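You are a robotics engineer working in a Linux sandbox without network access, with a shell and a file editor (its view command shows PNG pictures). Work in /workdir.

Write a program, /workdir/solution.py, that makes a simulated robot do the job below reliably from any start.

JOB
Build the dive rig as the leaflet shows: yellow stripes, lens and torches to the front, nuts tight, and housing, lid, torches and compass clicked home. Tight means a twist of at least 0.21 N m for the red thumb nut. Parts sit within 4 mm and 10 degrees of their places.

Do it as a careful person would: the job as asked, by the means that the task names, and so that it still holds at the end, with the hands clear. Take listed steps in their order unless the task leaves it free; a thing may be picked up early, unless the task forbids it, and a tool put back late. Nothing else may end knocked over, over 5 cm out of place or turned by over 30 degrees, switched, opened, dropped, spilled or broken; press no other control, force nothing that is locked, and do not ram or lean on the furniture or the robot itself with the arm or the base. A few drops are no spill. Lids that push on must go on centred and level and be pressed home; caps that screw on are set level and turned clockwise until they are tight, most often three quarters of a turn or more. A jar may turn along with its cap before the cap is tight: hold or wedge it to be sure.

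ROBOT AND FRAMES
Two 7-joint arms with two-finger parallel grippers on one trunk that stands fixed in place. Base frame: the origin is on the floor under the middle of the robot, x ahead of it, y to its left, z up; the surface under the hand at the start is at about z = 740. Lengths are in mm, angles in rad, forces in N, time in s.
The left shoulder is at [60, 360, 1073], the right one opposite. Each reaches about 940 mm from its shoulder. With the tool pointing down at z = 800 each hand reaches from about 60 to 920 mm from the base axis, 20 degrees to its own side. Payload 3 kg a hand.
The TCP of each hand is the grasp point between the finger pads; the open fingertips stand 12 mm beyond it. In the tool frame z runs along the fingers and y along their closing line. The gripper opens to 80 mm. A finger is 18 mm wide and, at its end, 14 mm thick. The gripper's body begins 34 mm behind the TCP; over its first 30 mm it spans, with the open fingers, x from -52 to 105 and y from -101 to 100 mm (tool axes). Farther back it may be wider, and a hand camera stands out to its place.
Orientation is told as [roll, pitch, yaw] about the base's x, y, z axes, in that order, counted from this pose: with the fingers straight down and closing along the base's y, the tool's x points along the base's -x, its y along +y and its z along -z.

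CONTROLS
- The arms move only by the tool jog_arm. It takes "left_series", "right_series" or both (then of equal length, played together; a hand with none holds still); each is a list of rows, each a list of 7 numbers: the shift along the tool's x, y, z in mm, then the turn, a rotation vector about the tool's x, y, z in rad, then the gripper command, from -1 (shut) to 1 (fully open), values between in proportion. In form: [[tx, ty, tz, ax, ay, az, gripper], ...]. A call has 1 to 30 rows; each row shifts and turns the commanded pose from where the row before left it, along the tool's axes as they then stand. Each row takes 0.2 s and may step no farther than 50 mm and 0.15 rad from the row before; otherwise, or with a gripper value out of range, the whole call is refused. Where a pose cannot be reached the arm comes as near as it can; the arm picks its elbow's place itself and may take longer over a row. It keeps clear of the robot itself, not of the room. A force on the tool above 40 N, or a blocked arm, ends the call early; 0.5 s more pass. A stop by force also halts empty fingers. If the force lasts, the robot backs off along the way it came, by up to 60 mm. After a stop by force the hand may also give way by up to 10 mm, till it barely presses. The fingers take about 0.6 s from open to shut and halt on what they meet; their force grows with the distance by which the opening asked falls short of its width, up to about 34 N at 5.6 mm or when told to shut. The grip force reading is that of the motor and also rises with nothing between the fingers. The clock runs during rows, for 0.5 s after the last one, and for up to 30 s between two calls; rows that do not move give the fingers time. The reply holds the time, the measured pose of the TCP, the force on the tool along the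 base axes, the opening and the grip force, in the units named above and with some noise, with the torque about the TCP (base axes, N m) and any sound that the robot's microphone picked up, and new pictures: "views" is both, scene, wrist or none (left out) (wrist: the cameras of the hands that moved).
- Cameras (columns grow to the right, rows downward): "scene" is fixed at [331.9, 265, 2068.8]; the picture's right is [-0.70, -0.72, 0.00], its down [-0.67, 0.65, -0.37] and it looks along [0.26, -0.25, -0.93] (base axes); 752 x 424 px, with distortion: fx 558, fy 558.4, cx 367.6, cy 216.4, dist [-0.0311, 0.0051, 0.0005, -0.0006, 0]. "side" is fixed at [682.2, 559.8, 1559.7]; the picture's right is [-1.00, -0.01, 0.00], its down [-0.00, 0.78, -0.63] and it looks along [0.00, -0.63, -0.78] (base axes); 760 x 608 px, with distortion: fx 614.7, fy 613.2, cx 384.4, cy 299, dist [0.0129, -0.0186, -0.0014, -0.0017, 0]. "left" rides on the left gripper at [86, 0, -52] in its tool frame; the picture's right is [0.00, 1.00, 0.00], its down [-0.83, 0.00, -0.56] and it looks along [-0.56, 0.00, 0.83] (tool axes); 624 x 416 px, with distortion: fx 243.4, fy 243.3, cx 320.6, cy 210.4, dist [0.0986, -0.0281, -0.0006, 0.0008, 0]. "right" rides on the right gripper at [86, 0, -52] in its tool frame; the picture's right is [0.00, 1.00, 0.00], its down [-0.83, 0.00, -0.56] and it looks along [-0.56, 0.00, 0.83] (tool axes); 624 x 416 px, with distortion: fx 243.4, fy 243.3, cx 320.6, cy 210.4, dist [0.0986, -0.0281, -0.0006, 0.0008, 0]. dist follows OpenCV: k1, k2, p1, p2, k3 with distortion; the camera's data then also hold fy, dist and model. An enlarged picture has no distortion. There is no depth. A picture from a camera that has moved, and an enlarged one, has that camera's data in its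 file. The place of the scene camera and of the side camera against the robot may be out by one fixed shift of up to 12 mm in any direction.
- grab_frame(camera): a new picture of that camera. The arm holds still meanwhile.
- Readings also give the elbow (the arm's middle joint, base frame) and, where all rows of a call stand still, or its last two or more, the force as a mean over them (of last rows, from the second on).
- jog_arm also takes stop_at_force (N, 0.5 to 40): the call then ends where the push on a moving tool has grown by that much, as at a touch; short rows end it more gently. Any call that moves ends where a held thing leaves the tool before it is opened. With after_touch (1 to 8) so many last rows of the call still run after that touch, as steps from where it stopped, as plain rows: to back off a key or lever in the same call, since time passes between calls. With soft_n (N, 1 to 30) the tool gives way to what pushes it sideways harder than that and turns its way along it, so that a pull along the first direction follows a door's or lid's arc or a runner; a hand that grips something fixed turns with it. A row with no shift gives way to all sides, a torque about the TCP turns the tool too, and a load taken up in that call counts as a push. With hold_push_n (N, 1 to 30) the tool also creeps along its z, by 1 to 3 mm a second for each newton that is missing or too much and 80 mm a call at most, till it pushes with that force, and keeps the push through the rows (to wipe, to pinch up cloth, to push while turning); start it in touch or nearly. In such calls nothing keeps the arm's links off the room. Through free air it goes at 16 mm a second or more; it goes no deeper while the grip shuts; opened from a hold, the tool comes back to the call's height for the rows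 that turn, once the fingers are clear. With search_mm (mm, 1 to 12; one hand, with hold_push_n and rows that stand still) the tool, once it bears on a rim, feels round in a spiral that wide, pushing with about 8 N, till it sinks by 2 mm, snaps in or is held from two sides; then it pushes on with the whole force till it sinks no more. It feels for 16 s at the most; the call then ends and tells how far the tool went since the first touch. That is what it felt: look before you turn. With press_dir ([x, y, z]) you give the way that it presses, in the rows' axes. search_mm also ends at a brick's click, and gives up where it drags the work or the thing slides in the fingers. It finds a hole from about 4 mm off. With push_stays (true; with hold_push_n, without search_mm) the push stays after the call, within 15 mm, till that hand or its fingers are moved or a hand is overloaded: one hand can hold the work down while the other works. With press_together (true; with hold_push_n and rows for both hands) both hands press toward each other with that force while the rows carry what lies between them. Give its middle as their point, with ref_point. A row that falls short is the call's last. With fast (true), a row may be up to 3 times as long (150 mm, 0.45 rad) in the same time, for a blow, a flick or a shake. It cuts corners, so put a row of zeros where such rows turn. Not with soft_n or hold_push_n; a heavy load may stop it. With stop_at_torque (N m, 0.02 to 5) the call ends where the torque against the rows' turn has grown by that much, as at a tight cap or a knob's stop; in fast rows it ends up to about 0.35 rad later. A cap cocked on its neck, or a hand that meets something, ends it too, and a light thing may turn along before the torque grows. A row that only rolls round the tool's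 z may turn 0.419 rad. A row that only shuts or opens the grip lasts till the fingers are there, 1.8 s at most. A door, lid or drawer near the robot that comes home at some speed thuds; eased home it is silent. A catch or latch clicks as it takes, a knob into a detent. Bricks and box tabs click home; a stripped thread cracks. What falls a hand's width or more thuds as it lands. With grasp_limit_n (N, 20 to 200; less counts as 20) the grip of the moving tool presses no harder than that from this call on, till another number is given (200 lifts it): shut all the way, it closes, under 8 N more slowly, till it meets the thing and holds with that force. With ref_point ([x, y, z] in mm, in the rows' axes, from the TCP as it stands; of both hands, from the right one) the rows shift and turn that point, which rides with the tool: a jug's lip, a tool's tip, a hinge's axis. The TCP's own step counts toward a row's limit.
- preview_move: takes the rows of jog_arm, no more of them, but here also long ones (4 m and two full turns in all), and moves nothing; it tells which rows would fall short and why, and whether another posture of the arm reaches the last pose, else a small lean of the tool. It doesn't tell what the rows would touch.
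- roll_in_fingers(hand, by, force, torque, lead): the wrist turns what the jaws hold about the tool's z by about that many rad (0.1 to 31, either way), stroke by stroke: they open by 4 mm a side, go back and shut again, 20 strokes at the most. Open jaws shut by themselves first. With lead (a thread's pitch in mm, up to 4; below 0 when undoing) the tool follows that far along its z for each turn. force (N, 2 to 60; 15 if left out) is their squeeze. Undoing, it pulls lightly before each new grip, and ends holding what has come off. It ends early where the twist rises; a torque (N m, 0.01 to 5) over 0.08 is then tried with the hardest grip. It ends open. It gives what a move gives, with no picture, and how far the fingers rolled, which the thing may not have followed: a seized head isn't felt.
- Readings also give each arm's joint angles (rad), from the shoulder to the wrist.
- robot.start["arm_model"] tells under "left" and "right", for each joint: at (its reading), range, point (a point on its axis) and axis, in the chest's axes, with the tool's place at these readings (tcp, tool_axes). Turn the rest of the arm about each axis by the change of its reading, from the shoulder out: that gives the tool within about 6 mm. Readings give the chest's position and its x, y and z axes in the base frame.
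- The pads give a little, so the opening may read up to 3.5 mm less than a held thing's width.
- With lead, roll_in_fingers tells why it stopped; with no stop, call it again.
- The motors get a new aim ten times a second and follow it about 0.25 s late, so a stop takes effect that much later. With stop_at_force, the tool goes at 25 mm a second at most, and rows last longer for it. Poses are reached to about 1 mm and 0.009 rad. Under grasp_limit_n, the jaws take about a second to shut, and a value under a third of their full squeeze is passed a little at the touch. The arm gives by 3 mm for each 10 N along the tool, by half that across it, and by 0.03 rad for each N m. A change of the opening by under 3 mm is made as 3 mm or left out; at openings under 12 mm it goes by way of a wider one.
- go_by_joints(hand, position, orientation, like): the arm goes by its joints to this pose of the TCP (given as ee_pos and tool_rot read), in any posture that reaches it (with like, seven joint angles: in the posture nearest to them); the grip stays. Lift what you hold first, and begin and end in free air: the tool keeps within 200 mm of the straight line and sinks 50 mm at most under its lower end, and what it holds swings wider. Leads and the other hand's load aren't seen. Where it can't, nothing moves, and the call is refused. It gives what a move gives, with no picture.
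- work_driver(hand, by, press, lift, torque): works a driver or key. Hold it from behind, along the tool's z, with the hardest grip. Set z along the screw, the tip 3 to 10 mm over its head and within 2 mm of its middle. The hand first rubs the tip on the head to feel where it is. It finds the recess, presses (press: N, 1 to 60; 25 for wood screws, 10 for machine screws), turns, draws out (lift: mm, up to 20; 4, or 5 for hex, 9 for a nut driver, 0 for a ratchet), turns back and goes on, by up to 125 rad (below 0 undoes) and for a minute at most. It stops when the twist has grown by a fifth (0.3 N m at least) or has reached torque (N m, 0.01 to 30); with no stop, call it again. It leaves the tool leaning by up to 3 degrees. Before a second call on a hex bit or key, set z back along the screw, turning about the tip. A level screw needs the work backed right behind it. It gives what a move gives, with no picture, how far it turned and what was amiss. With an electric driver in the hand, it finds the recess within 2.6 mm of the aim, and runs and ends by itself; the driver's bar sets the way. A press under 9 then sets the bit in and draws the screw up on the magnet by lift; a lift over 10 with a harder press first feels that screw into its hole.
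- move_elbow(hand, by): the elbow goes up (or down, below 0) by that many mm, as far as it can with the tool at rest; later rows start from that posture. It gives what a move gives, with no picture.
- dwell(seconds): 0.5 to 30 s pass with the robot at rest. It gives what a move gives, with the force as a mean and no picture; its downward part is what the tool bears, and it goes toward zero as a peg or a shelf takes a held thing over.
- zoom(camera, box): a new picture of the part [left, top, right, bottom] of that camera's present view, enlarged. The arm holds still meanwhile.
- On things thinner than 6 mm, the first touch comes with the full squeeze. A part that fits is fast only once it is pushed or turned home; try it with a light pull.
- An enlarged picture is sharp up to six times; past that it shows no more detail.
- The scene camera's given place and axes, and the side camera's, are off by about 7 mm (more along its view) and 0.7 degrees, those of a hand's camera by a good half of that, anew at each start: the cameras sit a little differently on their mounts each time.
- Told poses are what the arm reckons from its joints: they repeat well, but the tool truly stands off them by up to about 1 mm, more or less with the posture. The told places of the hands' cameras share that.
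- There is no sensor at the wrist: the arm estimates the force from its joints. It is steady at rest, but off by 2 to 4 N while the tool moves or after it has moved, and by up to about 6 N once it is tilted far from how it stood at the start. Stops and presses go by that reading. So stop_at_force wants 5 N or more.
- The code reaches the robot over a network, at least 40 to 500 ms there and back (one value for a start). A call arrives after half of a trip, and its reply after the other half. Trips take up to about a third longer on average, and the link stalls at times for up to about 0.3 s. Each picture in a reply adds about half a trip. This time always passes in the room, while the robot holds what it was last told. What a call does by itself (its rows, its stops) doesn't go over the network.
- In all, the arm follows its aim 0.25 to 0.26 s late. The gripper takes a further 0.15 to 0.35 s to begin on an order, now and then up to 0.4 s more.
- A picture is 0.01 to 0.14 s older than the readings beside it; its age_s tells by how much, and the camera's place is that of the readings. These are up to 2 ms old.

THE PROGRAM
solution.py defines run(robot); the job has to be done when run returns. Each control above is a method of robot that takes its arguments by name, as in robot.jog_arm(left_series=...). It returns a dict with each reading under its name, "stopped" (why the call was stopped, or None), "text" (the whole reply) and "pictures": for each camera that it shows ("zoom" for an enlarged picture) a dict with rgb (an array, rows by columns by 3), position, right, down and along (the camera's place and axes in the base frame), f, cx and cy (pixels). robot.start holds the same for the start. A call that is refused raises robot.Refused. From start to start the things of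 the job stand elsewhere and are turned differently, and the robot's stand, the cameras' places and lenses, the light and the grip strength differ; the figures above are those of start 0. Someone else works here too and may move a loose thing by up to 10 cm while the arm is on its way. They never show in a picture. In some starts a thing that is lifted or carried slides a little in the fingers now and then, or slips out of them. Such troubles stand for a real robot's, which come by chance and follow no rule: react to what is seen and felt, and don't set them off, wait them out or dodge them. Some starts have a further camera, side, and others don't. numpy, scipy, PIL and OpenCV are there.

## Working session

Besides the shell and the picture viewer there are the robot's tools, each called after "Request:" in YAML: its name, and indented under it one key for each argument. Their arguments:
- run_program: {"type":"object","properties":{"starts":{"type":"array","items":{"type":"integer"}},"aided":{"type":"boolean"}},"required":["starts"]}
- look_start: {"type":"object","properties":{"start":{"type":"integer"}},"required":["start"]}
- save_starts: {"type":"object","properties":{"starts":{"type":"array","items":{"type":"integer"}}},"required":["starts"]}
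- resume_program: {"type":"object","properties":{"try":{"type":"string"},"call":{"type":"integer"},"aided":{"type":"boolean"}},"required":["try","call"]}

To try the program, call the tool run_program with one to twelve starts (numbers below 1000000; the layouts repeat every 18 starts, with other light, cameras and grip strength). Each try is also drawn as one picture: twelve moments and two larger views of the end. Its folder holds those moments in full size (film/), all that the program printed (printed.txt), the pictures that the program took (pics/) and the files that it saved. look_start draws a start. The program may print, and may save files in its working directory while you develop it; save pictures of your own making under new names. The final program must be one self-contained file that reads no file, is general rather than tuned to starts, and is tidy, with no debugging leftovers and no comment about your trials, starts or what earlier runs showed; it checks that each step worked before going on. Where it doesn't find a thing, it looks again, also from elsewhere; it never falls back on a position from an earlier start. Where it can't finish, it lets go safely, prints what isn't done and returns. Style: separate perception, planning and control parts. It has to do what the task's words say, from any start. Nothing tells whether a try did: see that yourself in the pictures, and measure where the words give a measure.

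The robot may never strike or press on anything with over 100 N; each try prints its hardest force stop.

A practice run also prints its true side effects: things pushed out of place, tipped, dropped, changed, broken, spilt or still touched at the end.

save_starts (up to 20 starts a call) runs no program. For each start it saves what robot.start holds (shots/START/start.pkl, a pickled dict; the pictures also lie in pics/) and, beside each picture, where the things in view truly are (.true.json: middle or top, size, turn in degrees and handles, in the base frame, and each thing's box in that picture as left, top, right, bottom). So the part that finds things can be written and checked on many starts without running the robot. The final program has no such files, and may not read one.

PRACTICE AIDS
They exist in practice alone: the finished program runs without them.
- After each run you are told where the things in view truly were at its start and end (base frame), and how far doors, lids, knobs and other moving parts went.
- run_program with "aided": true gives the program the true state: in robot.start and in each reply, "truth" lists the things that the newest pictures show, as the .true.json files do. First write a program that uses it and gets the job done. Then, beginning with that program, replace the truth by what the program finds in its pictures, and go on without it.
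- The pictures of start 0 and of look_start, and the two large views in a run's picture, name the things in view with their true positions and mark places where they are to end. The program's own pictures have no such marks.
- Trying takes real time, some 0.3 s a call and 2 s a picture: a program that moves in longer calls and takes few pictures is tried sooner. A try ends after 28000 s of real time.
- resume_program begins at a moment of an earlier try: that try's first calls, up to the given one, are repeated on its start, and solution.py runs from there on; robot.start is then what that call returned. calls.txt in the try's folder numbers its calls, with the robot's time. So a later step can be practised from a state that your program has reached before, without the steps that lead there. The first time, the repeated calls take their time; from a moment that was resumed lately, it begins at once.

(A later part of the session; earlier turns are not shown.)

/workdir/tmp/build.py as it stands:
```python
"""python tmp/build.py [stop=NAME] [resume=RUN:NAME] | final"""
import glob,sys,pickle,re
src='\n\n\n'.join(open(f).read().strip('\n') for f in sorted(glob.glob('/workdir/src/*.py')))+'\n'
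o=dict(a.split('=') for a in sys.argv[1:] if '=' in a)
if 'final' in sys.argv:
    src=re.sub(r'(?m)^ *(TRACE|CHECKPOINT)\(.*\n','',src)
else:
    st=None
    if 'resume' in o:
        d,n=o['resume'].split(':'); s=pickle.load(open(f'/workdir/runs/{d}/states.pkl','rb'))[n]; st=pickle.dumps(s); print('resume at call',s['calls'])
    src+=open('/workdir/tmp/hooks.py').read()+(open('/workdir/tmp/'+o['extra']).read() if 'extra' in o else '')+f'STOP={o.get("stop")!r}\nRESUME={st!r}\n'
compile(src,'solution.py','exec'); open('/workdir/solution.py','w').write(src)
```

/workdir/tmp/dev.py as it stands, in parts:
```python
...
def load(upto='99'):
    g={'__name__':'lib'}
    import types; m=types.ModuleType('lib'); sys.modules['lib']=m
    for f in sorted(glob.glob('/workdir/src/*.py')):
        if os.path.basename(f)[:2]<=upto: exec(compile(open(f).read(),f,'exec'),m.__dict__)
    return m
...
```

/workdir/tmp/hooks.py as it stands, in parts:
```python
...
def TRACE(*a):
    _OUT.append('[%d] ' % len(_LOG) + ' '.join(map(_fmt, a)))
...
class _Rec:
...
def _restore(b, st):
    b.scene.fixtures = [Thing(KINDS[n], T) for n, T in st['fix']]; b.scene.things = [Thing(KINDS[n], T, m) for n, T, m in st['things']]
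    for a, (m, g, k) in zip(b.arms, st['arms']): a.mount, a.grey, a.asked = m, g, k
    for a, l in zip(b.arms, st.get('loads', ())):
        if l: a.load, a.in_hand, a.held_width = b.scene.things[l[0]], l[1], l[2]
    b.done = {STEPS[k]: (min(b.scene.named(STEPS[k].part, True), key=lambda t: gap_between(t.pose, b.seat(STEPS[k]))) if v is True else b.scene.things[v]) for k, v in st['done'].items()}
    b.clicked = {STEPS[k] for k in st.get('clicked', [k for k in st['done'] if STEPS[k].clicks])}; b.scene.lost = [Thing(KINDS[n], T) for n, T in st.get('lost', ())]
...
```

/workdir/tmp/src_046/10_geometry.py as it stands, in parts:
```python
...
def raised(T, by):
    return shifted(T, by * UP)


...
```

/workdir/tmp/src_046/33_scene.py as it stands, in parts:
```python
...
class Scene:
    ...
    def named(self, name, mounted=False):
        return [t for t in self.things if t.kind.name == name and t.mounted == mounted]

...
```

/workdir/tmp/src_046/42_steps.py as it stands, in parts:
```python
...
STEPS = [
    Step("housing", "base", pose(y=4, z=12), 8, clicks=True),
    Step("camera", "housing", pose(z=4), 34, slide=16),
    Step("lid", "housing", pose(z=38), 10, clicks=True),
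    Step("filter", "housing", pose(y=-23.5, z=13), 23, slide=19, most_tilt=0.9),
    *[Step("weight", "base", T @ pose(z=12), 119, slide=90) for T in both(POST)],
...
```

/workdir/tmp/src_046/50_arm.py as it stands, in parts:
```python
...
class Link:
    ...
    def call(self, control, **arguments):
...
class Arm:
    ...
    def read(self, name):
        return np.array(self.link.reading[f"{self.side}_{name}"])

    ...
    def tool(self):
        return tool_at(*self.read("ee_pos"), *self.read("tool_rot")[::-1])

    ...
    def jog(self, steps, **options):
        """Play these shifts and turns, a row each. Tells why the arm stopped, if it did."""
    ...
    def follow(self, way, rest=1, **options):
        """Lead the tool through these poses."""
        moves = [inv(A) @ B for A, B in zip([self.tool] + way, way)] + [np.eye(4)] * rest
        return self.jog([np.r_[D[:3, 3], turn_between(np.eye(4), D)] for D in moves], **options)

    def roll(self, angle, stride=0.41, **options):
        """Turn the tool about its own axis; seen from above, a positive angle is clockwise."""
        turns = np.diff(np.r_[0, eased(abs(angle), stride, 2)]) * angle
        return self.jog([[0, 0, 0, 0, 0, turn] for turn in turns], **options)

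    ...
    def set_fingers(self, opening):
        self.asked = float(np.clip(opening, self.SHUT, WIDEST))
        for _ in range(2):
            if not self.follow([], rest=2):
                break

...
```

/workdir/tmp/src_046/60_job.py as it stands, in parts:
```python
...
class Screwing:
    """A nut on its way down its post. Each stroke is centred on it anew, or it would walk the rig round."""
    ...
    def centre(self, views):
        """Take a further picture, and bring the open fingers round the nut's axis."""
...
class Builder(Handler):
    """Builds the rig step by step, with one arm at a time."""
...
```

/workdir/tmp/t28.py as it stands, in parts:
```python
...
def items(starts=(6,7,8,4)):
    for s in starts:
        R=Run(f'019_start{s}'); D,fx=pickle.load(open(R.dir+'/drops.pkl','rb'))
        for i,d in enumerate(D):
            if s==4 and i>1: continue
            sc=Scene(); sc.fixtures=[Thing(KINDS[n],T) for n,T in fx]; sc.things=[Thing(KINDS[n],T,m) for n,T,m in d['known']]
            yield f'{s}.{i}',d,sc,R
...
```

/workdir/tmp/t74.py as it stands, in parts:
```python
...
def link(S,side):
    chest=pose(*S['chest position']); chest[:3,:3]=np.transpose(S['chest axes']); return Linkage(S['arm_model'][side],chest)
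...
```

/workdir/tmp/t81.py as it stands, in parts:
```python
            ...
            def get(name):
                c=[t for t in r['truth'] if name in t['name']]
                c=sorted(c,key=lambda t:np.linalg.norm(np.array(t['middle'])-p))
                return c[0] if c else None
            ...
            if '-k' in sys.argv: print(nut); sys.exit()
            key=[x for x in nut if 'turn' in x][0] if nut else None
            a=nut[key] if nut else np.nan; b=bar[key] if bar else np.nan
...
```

```bash
cd /workdir && sed -i "s/\['middle'\]/['centre']/g; s/if 'turn' in x/if 'yaw' in x/" tmp/t81.py && python3 tmp/t81.py 047
```

```text
===== runs/047_start102
372 right 0.25 turned  264 deg  Tz 0.10->0.04 g17              | nut   13.0 (cw  -74.0) z 865.0 bar -90.0
381 right 0.25 turned  263 deg  Tz 0.05->0.02 g19              | nut   87.0 (cw  -74.0) z 864.0 bar -90.0
390 right 0.25 turned  159 deg* Tz 0.04->0.08 g15              | nut  -85.0 (cw  172.0) z 864.0 bar -90.0
396 right 0.38 turned    2 deg* Tz -0.08->-0.05 g28            | nut  -85.0 (cw    0.0) z 864.0 bar -90.0
402 right 0.38 turned    6 deg* Tz 0.24->0.16 g28              | nut  -90.0 (cw    5.0) z 864.0 bar -90.0
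 1 open Tz 0.120 q7 0.047 w 35.50                              | nut  -90.0 (cw    0.0) z 864.0 bar -90.0
 1 shut Tz 0.165 q7 0.051 w 28.60                              | nut  -90.0 (cw    0.0) z 864.0 bar -90.0
 1 fwd0 Tz 0.320 q7 0.077 w 28.60                              | nut  -90.0 (cw    0.0) z 864.0 bar -90.0
 1 fwd1 Tz 0.275 q7 0.099 w 28.70                              | nut  -91.0 (cw    1.0) z 864.0 bar -90.0
 1 fwd2 Tz 0.240 q7 0.185 w 29.00                              | nut  -91.0 (cw    0.0) z 864.0 bar -90.0
 1 fwd3 Tz 0.240 q7 0.271 w 29.20                              | nut  -91.0 (cw    0.0) z 864.0 bar -90.0
 1 open Tz 0.160 q7 0.269 w 36.20                              | nut  -91.0 (cw    0.0) z 864.0 bar -90.0
 1 shut Tz 0.025 q7 0.279 w 29.20                              | nut  -91.0 (cw    0.0) z 864.0 bar -90.0
 1 back0 Tz -0.135 q7 0.258 w 29.20                            | nut  -91.0 (cw    0.0) z 864.0 bar -90.0
 1 back1 Tz -0.030 q7 0.229 w 29.20                            | nut  -91.0 (cw    0.0) z 864.0 bar -90.0
 1 back2 Tz -0.065 q7 0.197 w 29.20                            | nut  -91.0 (cw    0.0) z 864.0 bar -90.0
 1 back3 Tz 0.140 q7 0.113 w 28.70                             | nut  -91.0 (cw    0.0) z 864.0 bar -90.0
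 1 back4 Tz -0.055 q7 0.038 w 28.60                            | nut  -91.0 (cw    0.0) z 864.0 bar -90.0
 1 back5 Tz -0.160 q7 -0.044 w 28.60                           | nut  -86.0 (cw   -5.0) z 864.0 bar -90.0
 1 open Tz -0.085 q7 -0.044 w 40.60                            | nut  -86.0 (cw    0.0) z 864.0 bar -90.0
546 right 0.25 turned  277 deg  Tz -0.02->0.00 g17             | nut -125.0 (cw  -75.0) z 865.0 bar -89.0
555 right 0.25 turned  277 deg  Tz -0.01->0.00 g18             | nut  -52.0 (cw  -73.0) z 864.0 bar -89.0
564 right 0.25 turned  177 deg* Tz -0.02->-0.14 g14            | nut  136.0 (cw  172.0) z 864.0 bar -90.0
570 right 0.38 turned    3 deg* Tz -0.08->-0.12 g28            | nut  134.0 (cw    2.0) z 864.0 bar -90.0
576 right 0.38 turned    5 deg* Tz 0.04->-0.11 g28             | nut  131.0 (cw    3.0) z 864.0 bar -90.0
 2 open Tz 0.015 q7 0.096 w 35.50                              | nut  131.0 (cw    0.0) z 864.0 bar -90.0
 2 shut Tz 0.160 q7 0.091 w 28.60                              | nut  131.0 (cw    0.0) z 864.0 bar -89.0
 2 fwd0 Tz 0.120 q7 0.112 w 28.60                              | nut  131.0 (cw    0.0) z 864.0 bar -89.0
 2 fwd1 Tz 0.235 q7 0.141 w 28.60                              | nut  129.0 (cw    2.0) z 864.0 bar -90.0
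 2 fwd2 Tz 0.045 q7 0.229 w 29.00                              | nut  129.0 (cw    0.0) z 864.0 bar -90.0
 2 fwd3 Tz 0.150 q7 0.321 w 29.20                              | nut  129.0 (cw    0.0) z 864.0 bar -90.0
 2 open Tz 0.065 q7 0.319 w 36.20                              | nut  129.0 (cw    0.0) z 864.0 bar -90.0
 2 shut Tz 0.045 q7 0.323 w 29.20                              | nut  129.0 (cw    0.0) z 864.0 bar -89.0
 2 back0 Tz -0.015 q7 0.291 w 29.20                            | nut  129.0 (cw    0.0) z 864.0 bar -89.0
 2 back1 Tz -0.005 q7 0.262 w 29.20                            | nut  129.0 (cw    0.0) z 864.0 bar -89.0
 2 back2 Tz -0.060 q7 0.234 w 29.00                            | nut  129.0 (cw    0.0) z 864.0 bar -89.0
 2 back3 Tz 0.240 q7 0.141 w 28.60                             | nut  129.0 (cw    0.0) z 864.0 bar -89.0
 2 back4 Tz 0.020 q7 0.063 w 28.60                             | nut  130.0 (cw   -1.0) z 864.0 bar -89.0
 2 back5 Tz 0.025 q7 -0.024 w 28.60                            | nut  135.0 (cw   -5.0) z 864.0 bar -89.0
 2 open Tz -0.005 q7 -0.024 w 39.50                            | nut  135.0 (cw    0.0) z 864.0 bar -89.0
===== runs/047_start105
335 right 0.25 turned   31 deg* Tz -0.14->-0.02 g18            | nut -136.0 (cw   33.0) z 866.0 bar -89.0
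341 right 0.38 turned   43 deg  Tz 0.02->0.06 g37              | nut  179.0 (cw   45.0) z 866.0 bar -89.0
350 right 0.25 turned   97 deg* Tz -0.17->-0.09 g18            | nut   74.0 (cw  105.0) z 866.0 bar -89.0
356 right 0.38 turned   43 deg  Tz -0.03->0.03 g37             | nut   28.0 (cw   46.0) z 866.0 bar -89.0
365 right 0.25 turned   17 deg* Tz -0.23->-0.14 g18            | nut   10.0 (cw   18.0) z 866.0 bar -89.0
371 right 0.38 turned   43 deg  Tz -0.15->-0.01 g37            | nut  -35.0 (cw   45.0) z 865.0 bar -89.0
380 right 0.25 turned  266 deg  Tz 0.00->-0.12 g17             | nut   38.0 (cw  -73.0) z 864.0 bar -89.0
389 right 0.38 turned   43 deg  Tz -0.03->-0.16 g38            | nut   -8.0 (cw   46.0) z 864.0 bar -89.0
398 right 0.25 turned  160 deg* Tz -0.08->0.06 g18             | nut -132.0 (cw  124.0) z 864.0 bar -89.0
404 right 0.38 turned    3 deg* Tz 0.03->-0.09 g37             | nut -137.0 (cw    5.0) z 864.0 bar -89.0
410 right 0.38 turned   34 deg* Tz 0.09->0.03 g37              | nut -142.0 (cw    5.0) z 864.0 bar -89.0
 1 open Tz -0.150 q7 0.525 w 36.50                             | nut -142.0 (cw    0.0) z 864.0 bar -89.0
 1 shut Tz 0.045 q7 0.522 w 28.40                              | nut -142.0 (cw    0.0) z 864.0 bar -89.0
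 1 fwd0 Tz 0.110 q7 0.550 w 28.60                              | nut -142.0 (cw    0.0) z 864.0 bar -89.0
 1 fwd1 Tz 0.170 q7 0.579 w 28.60                              | nut -143.0 (cw    1.0) z 864.0 bar -89.0
 1 fwd2 Tz 0.005 q7 0.672 w 28.90                              | nut -143.0 (cw    0.0) z 864.0 bar -89.0
 1 fwd3 Tz -0.080 q7 0.750 w 29.20                             | nut -143.0 (cw    0.0) z 864.0 bar -90.0
 1 open Tz -0.165 q7 0.750 w 36.20                             | nut -143.0 (cw    0.0) z 864.0 bar -90.0
 1 shut Tz -0.035 q7 0.749 w 29.20                             | nut -143.0 (cw    0.0) z 864.0 bar -90.0
 1 back0 Tz -0.175 q7 0.728 w 29.20                            | nut -143.0 (cw    0.0) z 864.0 bar -90.0
 1 back1 Tz -0.105 q7 0.698 w 29.20                            | nut -143.0 (cw    0.0) z 864.0 bar -90.0
 1 back2 Tz -0.150 q7 0.675 w 28.90                            | nut -143.0 (cw    0.0) z 864.0 bar -90.0
 1 back3 Tz 0.050 q7 0.590 w 28.60                             | nut -143.0 (cw    0.0) z 864.0 bar -90.0
 1 back4 Tz -0.260 q7 0.506 w 28.40                            | nut -142.0 (cw   -1.0) z 864.0 bar -90.0
 1 back5 Tz -0.380 q7 0.429 w 28.40                            | nut -140.0 (cw   -2.0) z 864.0 bar -89.0
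 1 open Tz -0.110 q7 0.429 w 40.50                             | nut -140.0 (cw    0.0) z 864.0 bar -89.0
554 right 0.25 turned  156 deg* Tz -0.10->0.05 g19             | nut   21.0 (cw  152.0) z 866.0 bar -89.0
560 right 0.38 turned   46 deg  Tz 0.00->-0.08 g37             | nut  -25.0 (cw   46.0) z 866.0 bar -89.0
569 right 0.25 turned  159 deg* Tz -0.21->0.04 g18             | nut  176.0 (cw  159.0) z 865.0 bar -89.0
575 right 0.38 turned   45 deg  Tz 0.04->0.02 g37              | nut  129.0 (cw   47.0) z 865.0 bar -89.0
584 right 0.25 turned   35 deg* Tz -0.24->0.09 g17             | nut   95.0 (cw   34.0) z 865.0 bar -89.0
590 right 0.38 turned   45 deg  Tz 0.02->0.00 g37              | nut   49.0 (cw   46.0) z 865.0 bar -89.0
599 right 0.25 turned  263 deg* Tz -0.12->-0.10 g18            | nut  154.0 (cw -105.0) z 864.0 bar -89.0
608 right 0.38 turned   35 deg* Tz 0.13->-0.02 g37             | nut  146.0 (cw    8.0) z 864.0 bar -89.0
617 right 0.38 turned    4 deg* Tz -0.26->-0.13 g37            | nut  146.0 (cw    0.0) z 864.0 bar -89.0
 2 open Tz -0.010 q7 0.904 w 36.50                             | nut  146.0 (cw    0.0) z 864.0 bar -89.0
 2 shut Tz -0.230 q7 0.909 w 28.60                             | nut  146.0 (cw    0.0) z 864.0 bar -89.0
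 2 fwd0 Tz -0.070 q7 0.944 w 28.40                             | nut  146.0 (cw    0.0) z 864.0 bar -89.0
 2 fwd1 Tz 0.130 q7 0.972 w 28.40                              | nut  146.0 (cw    0.0) z 864.0 bar -89.0
 2 fwd2 Tz 0.310 q7 1.052 w 28.60                              | nut  145.0 (cw    1.0) z 864.0 bar -89.0
 2 fwd3 Tz 0.345 q7 1.143 w 28.90                              | nut  144.0 (cw    1.0) z 864.0 bar -89.0
 2 open Tz 0.130 q7 1.143 w 35.90                              | nut  144.0 (cw    0.0) z 864.0 bar -89.0
 2 shut Tz 0.235 q7 1.154 w 28.90                              | nut  144.0 (cw    0.0) z 864.0 bar -89.0
 2 back0 Tz 0.165 q7 1.129 w 28.90                             | nut  144.0 (cw    0.0) z 864.0 bar -89.0
 2 back1 Tz 0.140 q7 1.098 w 28.60                             | nut  144.0 (cw    0.0) z 864.0 bar -89.0
 2 back2 Tz 0.260 q7 1.066 w 28.60                             | nut  144.0 (cw    0.0) z 864.0 bar -89.0
 2 back3 Tz -0.145 q7 0.976 w 28.60                            | nut  144.0 (cw    0.0) z 864.0 bar -89.0
 2 back4 Tz -0.095 q7 0.895 w 28.60                            | nut  149.0 (cw   -5.0) z 864.0 bar -89.0
 2 back5 Tz -0.105 q7 0.812 w 28.60                            | nut  154.0 (cw   -5.0) z 864.0 bar -89.0
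 2 open Tz -0.005 q7 0.815 w 39.40                             | nut  154.0 (cw    0.0) z 864.0 bar -89.0
===== runs/047_start109
354 right 0.25 turned  264 deg  Tz -0.13->-0.07 g20            | nut   -5.0 (cw  -74.0) z 865.0 bar -90.0
363 right 0.25 turned  263 deg  Tz 0.04->-0.14 g20             | nut   69.0 (cw  -74.0) z 864.0 bar -90.0
372 right 0.25 turned  263 deg* Tz -0.03->-0.01 g16            | nut -107.0 (cw  176.0) z 864.0 bar -90.0
381 right 0.38 turned   12 deg* Tz -0.22->-0.46 g29            | nut -107.0 (cw    0.0) z 864.0 bar -90.0
390 right 0.38 turned   16 deg* Tz -0.07->-0.31 g29            | nut -108.0 (cw    1.0) z 864.0 bar -91.0
 1 open Tz -0.175 q7 0.955 w 36.50                             | nut -108.0 (cw    0.0) z 864.0 bar -91.0
 1 shut Tz -0.285 q7 0.955 w 29.20                             | nut -108.0 (cw    0.0) z 864.0 bar -91.0
 1 fwd0 Tz -0.060 q7 0.977 w 29.20                             | nut -108.0 (cw    0.0) z 864.0 bar -91.0
 1 fwd1 Tz -0.200 q7 1.005 w 29.20                             | nut -108.0 (cw    0.0) z 864.0 bar -91.0
 1 fwd2 Tz -0.220 q7 1.082 w 29.00                             | nut -108.0 (cw    0.0) z 864.0 bar -91.0
 1 fwd3 Tz -0.280 q7 1.173 w 28.60                             | nut -108.0 (cw    0.0) z 864.0 bar -91.0
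 1 open Tz -0.195 q7 1.173 w 35.70                             | nut -108.0 (cw    0.0) z 864.0 bar -91.0
 1 shut Tz -0.250 q7 1.183 w 28.60                             | nut -108.0 (cw    0.0) z 864.0 bar -91.0
 1 back0 Tz -0.195 q7 1.155 w 28.60                            | nut -106.0 (cw   -2.0) z 864.0 bar -91.0
 1 back1 Tz -0.345 q7 1.131 w 28.60                            | nut -104.0 (cw   -2.0) z 864.0 bar -91.0
 1 back2 Tz -0.345 q7 1.096 w 28.60                            | nut -102.0 (cw   -2.0) z 864.0 bar -91.0
 1 back3 Tz -0.170 q7 1.016 w 28.60                            | nut  -97.0 (cw   -5.0) z 864.0 bar -91.0
 1 back4 Tz -0.235 q7 0.930 w 28.60                            | nut  -91.0 (cw   -6.0) z 864.0 bar -91.0
 1 back5 Tz -0.260 q7 0.853 w 28.60                            | nut  -86.0 (cw   -5.0) z 864.0 bar -91.0
 1 open Tz -0.295 q7 0.853 w 39.50                             | nut  -86.0 (cw    0.0) z 864.0 bar -91.0
537 right 0.25 turned  160 deg* Tz -0.25->-0.14 g18            | nut   74.0 (cw  165.0) z 866.0 bar -91.0
543 right 0.38 turned   44 deg  Tz -0.19->-0.17 g29            | nut   29.0 (cw   45.0) z 866.0 bar -91.0
552 right 0.25 turned   65 deg* Tz -0.33->-0.20 g20            | nut  -38.0 (cw   67.0) z 866.0 bar -91.0
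558 right 0.38 turned   44 deg  Tz -0.18->-0.16 g29            | nut  -84.0 (cw   46.0) z 865.0 bar -91.0
567 right 0.25 turned  279 deg  Tz -0.07->-0.24 g17            | nut  -11.0 (cw  -73.0) z 864.0 bar -91.0
576 right 0.25 turned  146 deg* Tz -0.15->-0.18 g17            | nut -153.0 (cw  142.0) z 864.0 bar -91.0
582 right 0.38 turned   33 deg* Tz -0.12->-0.43 g29            | nut -159.0 (cw    6.0) z 864.0 bar -91.0
588 right 0.38 turned    1 deg* Tz -0.24->-0.26 g29            | nut -159.0 (cw    0.0) z 864.0 bar -91.0
 2 open Tz -0.235 q7 -0.028 w 35.50                            | nut -159.0 (cw    0.0) z 864.0 bar -91.0
 2 shut Tz -0.170 q7 -0.031 w 28.60                            | nut -159.0 (cw    0.0) z 864.0 bar -91.0
 2 fwd0 Tz -0.075 q7 -0.012 w 28.60                            | nut -159.0 (cw    0.0) z 864.0 bar -91.0
 2 fwd1 Tz 0.010 q7 0.021 w 28.80                              | nut -160.0 (cw    1.0) z 864.0 bar -91.0
 2 fwd2 Tz -0.010 q7 0.112 w 29.20                             | nut -160.0 (cw    0.0) z 864.0 bar -91.0
 2 fwd3 Tz -0.105 q7 0.209 w 29.20                             | nut -160.0 (cw    0.0) z 864.0 bar -91.0
 2 open Tz -0.235 q7 0.211 w 36.10                             | nut -160.0 (cw    0.0) z 864.0 bar -91.0
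 2 shut Tz -0.200 q7 0.211 w 29.20                             | nut -160.0 (cw    0.0) z 864.0 bar -90.0
 2 back0 Tz -0.280 q7 0.182 w 29.20                            | nut -160.0 (cw    0.0) z 864.0 bar -90.0
 2 back1 Tz -0.145 q7 0.155 w 29.20                            | nut -160.0 (cw    0.0) z 864.0 bar -90.0
 2 back2 Tz -0.170 q7 0.115 w 29.20                            | nut -160.0 (cw    0.0) z 864.0 bar -90.0
 2 back3 Tz 0.020 q7 0.030 w 28.80                             | nut -160.0 (cw    0.0) z 864.0 bar -90.0
 2 back4 Tz -0.250 q7 -0.056 w 28.60                           | nut -159.0 (cw   -1.0) z 864.0 bar -90.0
 2 back5 Tz -0.350 q7 -0.134 w 28.60                           | nut -156.0 (cw   -3.0) z 864.0 bar -90.0
 2 open Tz -0.230 q7 -0.134 w 40.50                            | nut -156.0 (cw    0.0) z 864.0 bar -90.0
===== runs/047_start112
437 right 0.25 turned  264 deg  Tz 0.09->-0.02 g19             | nut   29.0 (cw  -74.0) z 865.0 bar -90.0
446 right 0.25 turned   58 deg* Tz -0.04->0.08 g19             | nut  -35.0 (cw   64.0) z 865.0 bar -90.0
452 right 0.38 turned   42 deg  Tz 0.08->0.11 g29              | nut  -81.0 (cw   46.0) z 865.0 bar -90.0
461 right 0.25 turned   31 deg* Tz -0.28->-0.12 g17            | nut -115.0 (cw   34.0) z 865.0 bar -90.0
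467 right 0.38 turned   41 deg  Tz -0.04->0.11 g29             | nut -160.0 (cw   45.0) z 865.0 bar -90.0
476 right 0.25 turned  254 deg* Tz 0.05->-0.23 g18             | nut  -68.0 (cw  -92.0) z 864.0 bar -90.0
485 right 0.38 turned    3 deg* Tz 0.08->0.01 g29              | nut  -68.0 (cw    0.0) z 864.0 bar -90.0
494 right 0.38 turned   27 deg* Tz 0.26->0.15 g29              | nut  -72.0 (cw    4.0) z 864.0 bar -90.0
 1 open Tz 0.080 q7 0.958 w 36.60                              | nut  -72.0 (cw    0.0) z 864.0 bar -90.0
 1 shut Tz 0.210 q7 0.955 w 28.50                              | nut  -72.0 (cw    0.0) z 864.0 bar -90.0
 1 fwd0 Tz 0.440 q7 0.983 w 28.50                              | nut  -74.0 (cw    2.0) z 864.0 bar -90.0
 1 fwd1 Tz 0.345 q7 1.011 w 28.80                              | nut  -74.0 (cw    0.0) z 864.0 bar -90.0
 1 fwd2 Tz 0.325 q7 1.096 w 29.20                              | nut  -74.0 (cw    0.0) z 864.0 bar -90.0
 1 fwd3 Tz 0.370 q7 1.175 w 29.20                              | nut  -74.0 (cw    0.0) z 864.0 bar -90.0
 1 open Tz 0.210 q7 1.176 w 36.10                              | nut  -74.0 (cw    0.0) z 864.0 bar -90.0
 1 shut Tz 0.090 q7 1.190 w 29.20                              | nut  -74.0 (cw    0.0) z 864.0 bar -90.0
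 1 back0 Tz -0.130 q7 1.166 w 29.20                            | nut  -74.0 (cw    0.0) z 864.0 bar -90.0
 1 back1 Tz -0.020 q7 1.140 w 29.20                            | nut  -74.0 (cw    0.0) z 864.0 bar -90.0
 1 back2 Tz -0.010 q7 1.105 w 29.20                            | nut  -74.0 (cw    0.0) z 864.0 bar -90.0
 1 back3 Tz 0.120 q7 1.026 w 28.80                             | nut  -73.0 (cw   -1.0) z 864.0 bar -90.0
 1 back4 Tz -0.105 q7 0.948 w 28.50                            | nut  -73.0 (cw    0.0) z 864.0 bar -90.0
 1 back5 Tz 0.090 q7 0.859 w 28.50                             | nut  -68.0 (cw   -5.0) z 864.0 bar -90.0
 1 open Tz 0.050 q7 0.859 w 40.50                              | nut  -68.0 (cw    0.0) z 864.0 bar -90.0
642 right 0.25 turned  284 deg  Tz 0.09->0.14 g19              | nut   42.0 (cw  -77.0) z 865.0 bar -90.0
651 right 0.25 turned  286 deg  Tz 0.11->0.20 g20              | nut  115.0 (cw  -73.0) z 864.0 bar -90.0
660 right 0.25 turned  184 deg* Tz 0.16->0.29 g16              | nut  -66.0 (cw -179.0) z 864.0 bar -90.0
666 right 0.38 turned    2 deg* Tz 0.04->-0.11 g29             | nut  -66.0 (cw    0.0) z 864.0 bar -90.0
672 right 0.38 turned    2 deg* Tz 0.15->-0.02 g29             | nut  -67.0 (cw    1.0) z 864.0 bar -90.0
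 2 open Tz 0.060 q7 0.049 w 35.40                              | nut  -67.0 (cw    0.0) z 864.0 bar -90.0
 2 shut Tz 0.170 q7 0.044 w 28.50                              | nut  -67.0 (cw    0.0) z 864.0 bar -90.0
 2 fwd0 Tz 0.380 q7 0.068 w 28.50                              | nut  -67.0 (cw    0.0) z 864.0 bar -90.0
 2 fwd1 Tz 0.400 q7 0.096 w 28.80                              | nut  -67.0 (cw    0.0) z 864.0 bar -90.0
 2 fwd2 Tz 0.225 q7 0.188 w 29.20                              | nut  -67.0 (cw    0.0) z 864.0 bar -90.0
 2 fwd3 Tz 0.095 q7 0.283 w 29.20                              | nut  -68.0 (cw    1.0) z 864.0 bar -90.0
 2 open Tz -0.020 q7 0.283 w 36.10                             | nut  -68.0 (cw    0.0) z 864.0 bar -90.0
 2 shut Tz -0.115 q7 0.279 w 29.20                             | nut  -67.0 (cw   -1.0) z 864.0 bar -90.0
 2 back0 Tz 0.030 q7 0.250 w 29.20                             | nut  -67.0 (cw    0.0) z 864.0 bar -90.0
 2 back1 Tz -0.030 q7 0.222 w 29.20                            | nut  -67.0 (cw    0.0) z 864.0 bar -90.0
 2 back2 Tz -0.010 q7 0.188 w 29.20                            | nut  -67.0 (cw    0.0) z 864.0 bar -90.0
 2 back3 Tz 0.050 q7 0.099 w 28.80                             | nut  -67.0 (cw    0.0) z 864.0 bar -90.0
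 2 back4 Tz -0.210 q7 0.017 w 28.50                            | nut  -67.0 (cw    0.0) z 864.0 bar -90.0
 2 back5 Tz -0.210 q7 -0.066 w 28.50                           | nut  -63.0 (cw   -4.0) z 864.0 bar -90.0
 2 open Tz -0.035 q7 -0.068 w 40.50                            | nut  -63.0 (cw    0.0) z 864.0 bar -90.0
===== runs/047_start118
386 right 0.25 turned  267 deg  Tz 0.07->0.07 g17              | nut   31.0 (cw  -74.0) z 865.0 bar -90.0
395 right 0.25 turned  266 deg  Tz -0.02->0.00 g18             | nut  106.0 (cw  -75.0) z 865.0 bar -90.0
404 right 0.25 turned  174 deg* Tz -0.06->0.09 g17             | nut  -65.0 (cw  171.0) z 864.0 bar -90.0
410 right 0.38 turned   18 deg* Tz 0.16->0.10 g37              | nut  -81.0 (cw   16.0) z 864.0 bar -90.0
416 right 0.38 turned   30 deg* Tz 0.13->-0.20 g37             | nut  -83.0 (cw    2.0) z 864.0 bar -90.0
 1 open Tz 0.040 q7 0.927 w 36.50                              | nut  -83.0 (cw    0.0) z 864.0 bar -90.0
 1 shut Tz 0.010 q7 0.935 w 28.50                              | nut  -83.0 (cw    0.0) z 864.0 bar -90.0
 1 fwd0 Tz 0.280 q7 0.955 w 28.50                              | nut  -83.0 (cw    0.0) z 864.0 bar -90.0
 1 fwd1 Tz 0.260 q7 0.984 w 28.50                              | nut  -83.0 (cw    0.0) z 864.0 bar -90.0
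 1 fwd2 Tz 0.365 q7 1.070 w 28.80                              | nut  -83.0 (cw    0.0) z 864.0 bar -90.0
 1 fwd3 Tz 0.260 q7 1.150 w 29.10                              | nut  -84.0 (cw    1.0) z 864.0 bar -90.0
 1 open Tz 0.045 q7 1.150 w 36.20                              | nut  -84.0 (cw    0.0) z 864.0 bar -90.0
 1 shut Tz 0.045 q7 1.152 w 29.10                              | nut  -83.0 (cw   -1.0) z 864.0 bar -90.0
 1 back0 Tz -0.065 q7 1.131 w 29.10                            | nut  -83.0 (cw    0.0) z 864.0 bar -90.0
 1 back1 Tz -0.025 q7 1.105 w 29.10                            | nut  -83.0 (cw    0.0) z 864.0 bar -90.0
 1 back2 Tz -0.045 q7 1.075 w 28.80                            | nut  -83.0 (cw    0.0) z 864.0 bar -90.0
 1 back3 Tz 0.190 q7 0.986 w 28.50                             | nut  -83.0 (cw    0.0) z 864.0 bar -90.0
 1 back4 Tz -0.005 q7 0.915 w 28.50                            | nut  -83.0 (cw    0.0) z 864.0 bar -90.0
 1 back5 Tz -0.050 q7 0.829 w 28.50                            | nut  -78.0 (cw   -5.0) z 864.0 bar -90.0
 1 open Tz 0.090 q7 0.831 w 40.30                              | nut  -78.0 (cw    0.0) z 864.0 bar -90.0
564 right 0.25 turned  286 deg  Tz 0.04->0.07 g18              | nut  -49.0 (cw  -73.0) z 865.0 bar -90.0
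573 right 0.25 turned  285 deg  Tz 0.09->0.00 g17              | nut   25.0 (cw  -74.0) z 864.0 bar -90.0
582 right 0.25 turned  173 deg* Tz 0.01->-0.07 g18             | nut -145.0 (cw  170.0) z 864.0 bar -90.0
588 right 0.38 turned   16 deg* Tz 0.12->-0.02 g37             | nut -155.0 (cw   10.0) z 864.0 bar -90.0
594 right 0.38 turned   28 deg* Tz 0.17->0.01 g37              | nut -156.0 (cw    1.0) z 864.0 bar -90.0
 2 open Tz 0.110 q7 0.508 w 36.50                              | nut -156.0 (cw    0.0) z 864.0 bar -90.0
 2 shut Tz 0.120 q7 0.508 w 28.50                              | nut -156.0 (cw    0.0) z 864.0 bar -90.0
 2 fwd0 Tz 0.265 q7 0.527 w 28.50                              | nut -157.0 (cw    1.0) z 864.0 bar -90.0
 2 fwd1 Tz 0.335 q7 0.557 w 28.50                              | nut -157.0 (cw    0.0) z 864.0 bar -90.0
 2 fwd2 Tz 0.200 q7 0.654 w 28.80                              | nut -157.0 (cw    0.0) z 864.0 bar -90.0
 2 fwd3 Tz 0.180 q7 0.745 w 29.10                              | nut -157.0 (cw    0.0) z 864.0 bar -90.0
 2 open Tz 0.035 q7 0.745 w 36.20                              | nut -157.0 (cw    0.0) z 864.0 bar -90.0
 2 shut Tz 0.020 q7 0.738 w 29.10                              | nut -157.0 (cw    0.0) z 864.0 bar -90.0
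 2 back0 Tz -0.135 q7 0.710 w 29.10                            | nut -157.0 (cw    0.0) z 864.0 bar -90.0
 2 back1 Tz 0.090 q7 0.677 w 29.10                             | nut -157.0 (cw    0.0) z 864.0 bar -90.0
 2 back2 Tz 0.145 q7 0.649 w 28.80                             | nut -157.0 (cw    0.0) z 864.0 bar -90.0
 2 back3 Tz 0.110 q7 0.557 w 28.50                             | nut -157.0 (cw    0.0) z 864.0 bar -90.0
 2 back4 Tz -0.150 q7 0.475 w 28.50                            | nut -157.0 (cw    0.0) z 864.0 bar -90.0
 2 back5 Tz -0.120 q7 0.396 w 28.50                            | nut -153.0 (cw   -4.0) z 864.0 bar -90.0
 2 open Tz -0.020 q7 0.398 w 40.30                             | nut -153.0 (cw    0.0) z 864.0 bar -90.0
===== runs/047_start96
337 right 0.25 turned  263 deg  Tz 0.08->0.02 g20              | nut  -36.0 (cw  -75.0) z 865.0 bar -89.0
346 right 0.25 turned  263 deg  Tz -0.03->-0.02 g20            | nut   39.0 (cw  -75.0) z 864.0 bar -89.0
355 right 0.25 turned  262 deg  Tz 0.08->0.21 g17              | nut -135.0 (cw  174.0) z 864.0 bar -89.0
364 right 0.25 turned  262 deg  Tz -0.05->0.17 g17             | nut -136.0 (cw    1.0) z 864.0 bar -90.0
373 right 0.38 turned   10 deg* Tz 0.03->-0.23 g40             | nut -136.0 (cw    0.0) z 864.0 bar -90.0
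382 right 0.38 turned   14 deg* Tz -0.04->-0.20 g40            | nut -137.0 (cw    1.0) z 864.0 bar -90.0
 1 open Tz 0.040 q7 0.951 w 36.20                              | nut -137.0 (cw    0.0) z 864.0 bar -90.0
 1 shut Tz -0.030 q7 0.951 w 29.00                             | nut -137.0 (cw    0.0) z 864.0 bar -90.0
 1 fwd0 Tz 0.155 q7 0.972 w 29.00                              | nut -137.0 (cw    0.0) z 864.0 bar -90.0
 1 fwd1 Tz 0.115 q7 1.004 w 29.00                              | nut -137.0 (cw    0.0) z 864.0 bar -90.0
 1 fwd2 Tz 0.130 q7 1.086 w 28.80                              | nut -137.0 (cw    0.0) z 864.0 bar -90.0
 1 fwd3 Tz 0.030 q7 1.173 w 28.50                              | nut -137.0 (cw    0.0) z 864.0 bar -90.0
 1 open Tz 0.020 q7 1.175 w 36.50                              | nut -137.0 (cw    0.0) z 864.0 bar -90.0
 1 shut Tz -0.100 q7 1.168 w 28.50                             | nut -137.0 (cw    0.0) z 864.0 bar -90.0
 1 back0 Tz 0.000 q7 1.140 w 28.50                             | nut -135.0 (cw   -2.0) z 864.0 bar -90.0
 1 back1 Tz 0.000 q7 1.115 w 28.50                             | nut -133.0 (cw   -2.0) z 864.0 bar -90.0
 1 back2 Tz -0.070 q7 1.084 w 28.50                            | nut -131.0 (cw   -2.0) z 864.0 bar -90.0
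 1 back3 Tz -0.070 q7 1.004 w 28.50                            | nut -126.0 (cw   -5.0) z 864.0 bar -90.0
 1 back4 Tz 0.190 q7 0.927 w 28.50                             | nut -121.0 (cw   -5.0) z 864.0 bar -90.0
 1 back5 Tz 0.005 q7 0.845 w 28.50                             | nut -116.0 (cw   -5.0) z 864.0 bar -90.0
 1 open Tz 0.020 q7 0.846 w 40.50                              | nut -116.0 (cw    0.0) z 864.0 bar -90.0
530 right 0.25 turned  273 deg  Tz 0.05->0.01 g20              | nut  -23.0 (cw  -74.0) z 865.0 bar -90.0
539 right 0.25 turned  273 deg  Tz -0.06->-0.02 g18            | nut   53.0 (cw  -76.0) z 864.0 bar -90.0
548 right 0.25 turned  182 deg* Tz -0.04->0.08 g17             | nut -115.0 (cw  168.0) z 864.0 bar -90.0
554 right 0.38 turned    5 deg* Tz 0.17->0.00 g40              | nut -121.0 (cw    6.0) z 864.0 bar -90.0
560 right 0.38 turned    6 deg* Tz 0.31->0.08 g40              | nut -126.0 (cw    5.0) z 864.0 bar -90.0
 2 open Tz 0.130 q7 0.316 w 36.50                              | nut -126.0 (cw    0.0) z 864.0 bar -90.0
 2 shut Tz 0.290 q7 0.307 w 28.50                              | nut -126.0 (cw    0.0) z 864.0 bar -90.0
 2 fwd0 Tz 0.470 q7 0.332 w 28.50                              | nut -126.0 (cw    0.0) z 864.0 bar -90.0
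 2 fwd1 Tz 0.415 q7 0.356 w 28.50                              | nut -128.0 (cw    2.0) z 864.0 bar -90.0
 2 fwd2 Tz 0.255 q7 0.443 w 28.80                              | nut -128.0 (cw    0.0) z 864.0 bar -90.0
 2 fwd3 Tz 0.135 q7 0.531 w 29.00                              | nut -128.0 (cw    0.0) z 864.0 bar -90.0
 2 open Tz -0.070 q7 0.531 w 36.00                             | nut -128.0 (cw    0.0) z 864.0 bar -90.0
 2 shut Tz -0.075 q7 0.525 w 29.00                             | nut -128.0 (cw    0.0) z 864.0 bar -90.0
 2 back0 Tz -0.215 q7 0.503 w 29.00                            | nut -128.0 (cw    0.0) z 864.0 bar -90.0
 2 back1 Tz 0.030 q7 0.473 w 29.00                             | nut -128.0 (cw    0.0) z 864.0 bar -90.0
 2 back2 Tz -0.035 q7 0.443 w 29.00                            | nut -128.0 (cw    0.0) z 864.0 bar -90.0
 2 back3 Tz 0.045 q7 0.354 w 28.50                             | nut -128.0 (cw    0.0) z 864.0 bar -90.0
 2 back4 Tz -0.210 q7 0.286 w 28.20                            | nut -128.0 (cw    0.0) z 864.0 bar -90.0
 2 back5 Tz -0.035 q7 0.199 w 28.50                            | nut -123.0 (cw   -5.0) z 864.0 bar -90.0
 2 open Tz 0.055 q7 0.201 w 40.50                              | nut -123.0 (cw    0.0) z 864.0 bar -90.0
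```

```bash
cd /workdir && cat > tmp/t82.py <<'E'
import pickle,glob,os,sys,re,numpy as np
for d in sorted(glob.glob('runs/%s*'%sys.argv[1])):
    S,L,_=pickle.load(open(d+'/log.pkl','rb')); print('=====',d)
    tw={int(m[1]):m[2] for m in re.finditer(r'\[(\d+)\] TWIST (.*)',open(d+'/trace.txt').read())}
    st=[i for i,(n,k,r) in enumerate(L) if k.get('stop_at_torque')]
    groups=np.split(st,np.where(np.diff(st)>40)[0]+1)
    for g in groups:
        h='left' if L[g[0]][1].get('left_series') else 'right'; p=np.array(L[g[0]][2][h+'_ee_pos'])
        def get(r,name):
            c=sorted([t for t in r['truth'] if name in t['name']],key=lambda t:np.linalg.norm(np.array(t['centre'])-p)); return c[0]
        pics=[i for i,(n,k,r) in enumerate(L) if n=='grab_frame']
        before=[i for i in pics if g[0]-16<i<g[0]]
        print(' before',[(i,get(L[i][2],'nut')['yaw'],get(L[i][2],'nut')['centre'][2],get(L[i][2],'bar')['yaw']) for i in before])
        rel=lambda i:get(L[i][2],'nut')['yaw']-get(L[i][2],'bar')['yaw']
        last=rel(before[-1]); tot=0; s=''
        for i in g:
            j=next(j for j in pics if j>i); a=rel(j); da=(last-a+20)%360-20; last=a; tot+=da
            if tot>1900: s+=' %s%s%.0f'%('H' if L[i][1]['stop_at_torque']==0.38 else 'l','*' if L[i][2]['stopped'] else ':',tot-2160)
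        print('  ',s)
E
python3 tmp/t82.py 047
```

```text
===== runs/047_start102
 before [(313, -69.0, 884.0, -90.0), (320, -70.0, 871.0, -90.0), (323, -70.0, 871.0, -90.0)]
    l:-157 l*15 H*15 H*20
 before [(487, 150.0, 885.0, -90.0), (494, 150.0, 871.0, -90.0), (497, 150.0, 871.0, -90.0)]
    l:-157 l*14 H*16 H*19
===== runs/047_start105
 before [(276, -120.0, 886.0, -90.0), (283, -120.0, 871.0, -90.0), (286, -120.0, 871.0, -90.0)]
    l:-157 H:-111 l*13 H*18 H*23
 before [(495, 166.0, 885.0, -89.0), (502, 165.0, 871.0, -89.0), (505, 165.0, 871.0, -89.0)]
    H:-244 l*11 H*19 H*19
===== runs/047_start109
 before [(295, -90.0, 885.0, -90.0), (302, -89.0, 871.0, -90.0), (305, -89.0, 871.0, -90.0)]
    l:-158 l*18 H*18 H*18
 before [(478, -136.0, 885.0, -91.0), (485, -135.0, 871.0, -90.0), (488, -135.0, 871.0, -90.0)]
    l:-125 l*17 H*23 H*23
===== runs/047_start112
 before [(378, -55.0, 885.0, -90.0), (385, -54.0, 871.0, -90.0), (388, -54.0, 871.0, -90.0)]
    H:-254 l*14 H*14 H*18
 before [(582, -46.0, 885.0, -90.0), (590, -46.0, 871.0, -90.0), (593, -46.0, 871.0, -90.0)]
    l:-161 l*20 H*20 H*21
===== runs/047_start118
 before [(327, -60.0, 885.0, -90.0), (334, -60.0, 871.0, -90.0), (337, -60.0, 871.0, -90.0)]
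    l:-166 l*5 H*21 H*23
 before [(505, -135.0, 884.0, -90.0), (512, -135.0, 871.0, -90.0), (515, -135.0, 871.0, -90.0)]
    l:-160 l*10 H*20 H*21
===== runs/047_start96
 before [(278, -120.0, 885.0, -90.0), (285, -120.0, 871.0, -90.0), (288, -120.0, 871.0, -90.0)]
    l:-158 l:16 l:16 H*16 H*17
 before [(471, -103.0, 885.0, -90.0), (478, -103.0, 871.0, -90.0), (481, -103.0, 871.0, -90.0)]
    l:-156 l*12 H*18 H*23
```

```bash
cd /workdir && python3 - <<'E'
import pickle
S,L,_=pickle.load(open('/workdir/runs/047_start102/log.pkl','rb'))
for i in range(386,408):
    n,k,r=L[i]
    print(i,n,[t['yaw'] for t in r.get('truth',[]) if 'nut' in t['name'] and t['centre'][2]>800],len(k.get('right_series',[])),r.get('right_width'),r.get('right_ft_force'),r.get('right_wrist_torque'),r.get('t'))
st=pickle.load(open('/workdir/runs/047_start102/states.pkl','rb')); print({k:v['calls'] for k,v in st.items()})
print(L[402][2]['text'][-700:])
E
grep -n -A22 "def follow_nut" src/*.py; sed -n 400,406p runs/047_start102/calls.txt
```

```text
386 grab_frame [87.0] 0 None None None None
387 jog_arm [87.0] 1 36.4 [-0.4, -1.2, -1.9] [0.2, -0.11, 0.09] 863.0
388 jog_arm [87.0] 2 28.7 [0.1, -1.3, -1.9] [0.18, -0.02, 0.05] 864.9
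389 jog_arm [87.0] 1 28.7 [-0.1, -1.8, 0.1] [0.18, 0.0, 0.04] 866.0
390 jog_arm [-85.0] 14 28.7 [-0.1, 1.7, -1.3] [0.22, -0.03, 0.08] 868.8
391 jog_arm [-85.0] 2 35.8 [0.0, -0.3, -1.3] [0.14, -0.06, 0.07] 870.5
392 grab_frame [-85.0] 0 None None None None
393 jog_arm [-85.0] 1 35.8 [-0.4, 0.1, -2.2] [0.06, -0.09, 0.06] 872.3
394 jog_arm [-85.0] 2 28.6 [-1.2, -1.6, -1.1] [0.46, -0.2, 0.03] 873.9
395 jog_arm [-85.0] 1 28.6 [-3.9, -4.3, 6.9] [0.26, -0.24, -0.08] 875.0
396 jog_arm [-85.0] 17 28.6 [0.0, -1.5, -1.0] [0.08, -0.13, -0.05] 876.4
397 jog_arm [-85.0] 2 36.5 [0.6, -1.6, -1.6] [0.32, -0.07, 0.12] 878.2
398 grab_frame [-85.0] 0 None None None None
399 jog_arm [-85.0] 1 36.5 [0.6, -1.7, -1.6] [0.33, -0.06, 0.12] 880.0
400 jog_arm [-85.0] 2 28.6 [0.5, -2.0, -1.3] [0.32, -0.09, 0.04] 881.6
401 jog_arm [-85.0] 1 28.6 [-2.0, -4.5, 6.6] [0.39, 0.01, 0.24] 882.7
402 jog_arm [-90.0] 17 28.6 [-0.3, -3.4, 1.0] [0.62, 0.03, 0.16] 885.0
403 jog_arm [-90.0] 2 39.5 [0.0, -2.9, 0.8] [0.45, -0.06, 0.14] 886.7
404 jog_arm [-90.0] 2 35.5 [0.0, -2.8, 0.9] [0.45, -0.06, 0.12] 888.0
405 grab_frame [-90.0] 0 None None None None
406 jog_arm [-90.0] 1 35.5 [0.0, -2.9, 0.9] [0.45, -0.06, 0.12] 889.8
407 dwell [-90.0] 0 35.5 [0.0, -2.9, 0.9] [0.46, -0.06, 0.12] 891.2
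{'base': 28, '0_housing': 46, '1_camera': 88, '2_lid': 127, '3_filter': 151, '4_weight': 174, '5_weight': 197, '6_grip': 222, '7_grip': 245, '8_bar': 269, '9_nut': 300, '10_nut': 474}
grip_force: 0.1
left_joint angles: [-0.099, -0.572, -0.01, 2.656, -0.005, 1.054, -0.105]
left_elbow: [-41.1, 351.0, 1383.0]
right_ee_pos: [471.1, 91.9, 873.3]
right_tool_rot: [0.002, 0.002, 0.753]
right_ft_force: [-0.3, -3.4, 1.0]
right_wrist_torque: [0.62, 0.03, 0.16]
right_width: 28.6
right_grip_force: 28.1
right_joint angles: [0.894, 0.454, -0.065, 1.988, 0.047, 0.702, 0.049]
right_elbow: [196.9, -196.9, 1321.0]
right joints allow a turn about the tool's z of: [2.618, -4.363]
chest position: [0.0, 0.1, 1073.1]
chest axes: [[1.0, 0.0, 0.0], [0.0, 1.0, -0.0001], [0.0, 0.0001, 1.0]]
stopped in row 4 (right hand): the torque grew by the amount asked; the commanded pose is now the measured one
src/33_scene.py:283:    def follow_nut(self, views, nut):
src/33_scene.py-284-        """Bring the place of a nut on its post up to date."""
src/33_scene.py-285-        result = fit_pose(views, [nut.body], [2, 2, 0.8, 0, 0, 0], self.bodies(but=[nut]))
src/33_scene.py-286-        TRACE("nut", len(views), result)
src/33_scene.py-287-        if result.holds:
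src/33_scene.py-288-            nut.pose = result.pose
src/33_scene.py-289-
src/33_scene.py-290-    def follow_held(self, views, thing, tool):
src/33_scene.py-291-        """Bring the pose of a thing in the fingers up to date; the pads keep it centred and square."""
src/33_scene.py-292-        roll = 0.04 if thing.kind.name == "compass" else 0.008
src/33_scene.py-293-        others = self.bodies(but=[thing])
src/33_scene.py-294-
src/33_scene.py-295-        def attempt(loose, swing=0.0):
src/33_scene.py-296-            sigma = [1.5 * loose, 0.3, 1.5 * loose, 0.008 * loose, 0.04 * loose, roll]
src/33_scene.py-297-            guess = tool @ pose(pitch=swing) @ inv(tool) @ thing.pose
src/33_scene.py-298-            return fit_thing(views, thing.kind, guess, sigma, others, tool)
src/33_scene.py-299-
src/33_scene.py-300-        result = attempt(1)
src/33_scene.py-301-        if result.score < 0.58:
src/33_scene.py-302-            result = best_of([result, attempt(3), attempt(5)])
src/33_scene.py-303-        if not result.holds:
src/33_scene.py-304-            result = best_of(attempt(4, swing) for swing in (-0.3, 0.3, -0.6, 0.6))
src/33_scene.py-305-        TRACE("held", thing.kind.name, result)
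400 880.0 s jog_arm
401 881.6 s jog_arm
402 882.7 s jog_arm
403 885.0 s jog_arm
404 886.7 s jog_arm
405 888.0 s jog_arm
406 888.5 s grab_frame
```

```bash
cd /workdir && cat > tmp/x_lab.py <<'E'
# development only: experiments on a seated nut (aided)
class Lab:
    def __init__(s, b, start_angle):
        s.b, s.arm = b, b.arms[1]; s.arm.asked = 40.0
        seat = b.seat(STEPS[9]); nut = b.scene.named('nut')[0]; nut.pose = seat.copy()
        s.S = Screwing(b.scene, s.arm, nut, seat); s.S.centre([])
        s.last = None; s.total = start_angle; s.angle()
    def angle(s):
        r = s.b.link.reading; p = s.arm.tool[:3, 3]
        nuts = sorted((t for t in r['truth'] if 'nut' in t['name']), key=lambda t: norm(np.array(t['centre']) - p))
        bars = [t for t in r['truth'] if 'bar' in t['name']]
        s.bar = bars[0]['yaw'] if bars else s.bar
        a = nuts[0]['yaw'] - s.bar
        if s.last is not None: s.total += (s.last - a + 180) % 360 - 180
        s.last = a; return s.total
    @property
    def tz(s): return float(s.arm.read('wrist_torque')[2])
    def note(s, *tag): TRACE('LAB', *tag, '| a %d' % s.angle(), 'Tz %.2f' % s.tz, 'q7 %.1f' % np.degrees(s.arm.read('joint angles')[6]), 'w', s.arm.width, 'Fz %.1f' % s.arm.push, 'bar %d' % s.bar)
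    def loosen(s, to=-15):
        arm = s.arm
        for _ in range(5):
            if s.angle() <= to + 3: break
            arm.set_fingers(36); s.S.centre([]); arm.set_fingers(0)
            for _ in range(3):
                if s.angle() > to + 3: arm.roll(np.radians(to - s.angle()), 0.1)
        arm.set_fingers(36); s.angle()
        q = arm.read('joint angles')[6]; arm.roll(-0.8 - q + 1e-3); s.S.centre([])
def run(robot):
    robot = _Rec(robot); st = pickle.loads(RESUME); robot.start = {**st['start'], **robot.start}; _START.append(st['start'])
    b = Builder(robot); _restore(b, st)
    try: experiment(Lab(b, 20))
    except BaseException: _OUT.append(traceback.format_exc()[-1200:]); print(_OUT[-1][-400:])
    finally: open('trace.txt', 'w').write('\n'.join(_OUT) + '\n'); print('calls', len(_LOG))
E
cat > tmp/x_e1.py <<'E'
def experiment(L):
    arm, S = L.arm, L.S
    L.note('begin')
    for c in range(4):
        L.loosen(); L.note('A', c, 'loose'); arm.set_fingers(0); arm.follow([raised(arm.tool, -4 * (c % 2))], rest=0); L.note('A', c, 'shut')
        while L.angle() < -3: arm.jog([[0, 0, 0, 0, 0, 0.05]] * 2); L.note('A', c, 'step')
        for k in range(12): arm.jog([[0, 0, 0, 0, 0, 0.05]]); L.note('A', c, 'step')
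        arm.set_fingers(36); L.note('A', c, 'open')
    for name, stride, push in (('slow', 0.05, 4), ('fast', 0.41, 4), ('slow', 0.05, 0), ('fast', 0.41, 0)):
        L.loosen(); L.note('B', name, push, 'loose')
        for k in range(2):
            S.centre([]); arm.set_fingers(0); arm.follow([raised(arm.tool, -push)], rest=0); arm.roll(1.3, stride); L.note('B', name, push, 'turned')
            arm.set_fingers(36); L.note('B', name, push, 'open')
    for torque in (0.21, 0.3, 0.45):
        L.loosen(); L.note('C', torque, 'loose')
        r = arm.link.call('roll_in_fingers', hand='right', by=2.5, force=30, torque=torque, lead=1.25)
        arm.asked = 38.0; L.note('C', torque, 'rolled'); TRACE(r['text'][r['text'].index('chest axes'):])
E
cat tmp/x_lab.py tmp/x_e1.py > tmp/x_now.py && python3 tmp/build.py resume=047_start102:9_nut extra=x_now.py
```

```text
resume at call 300
```

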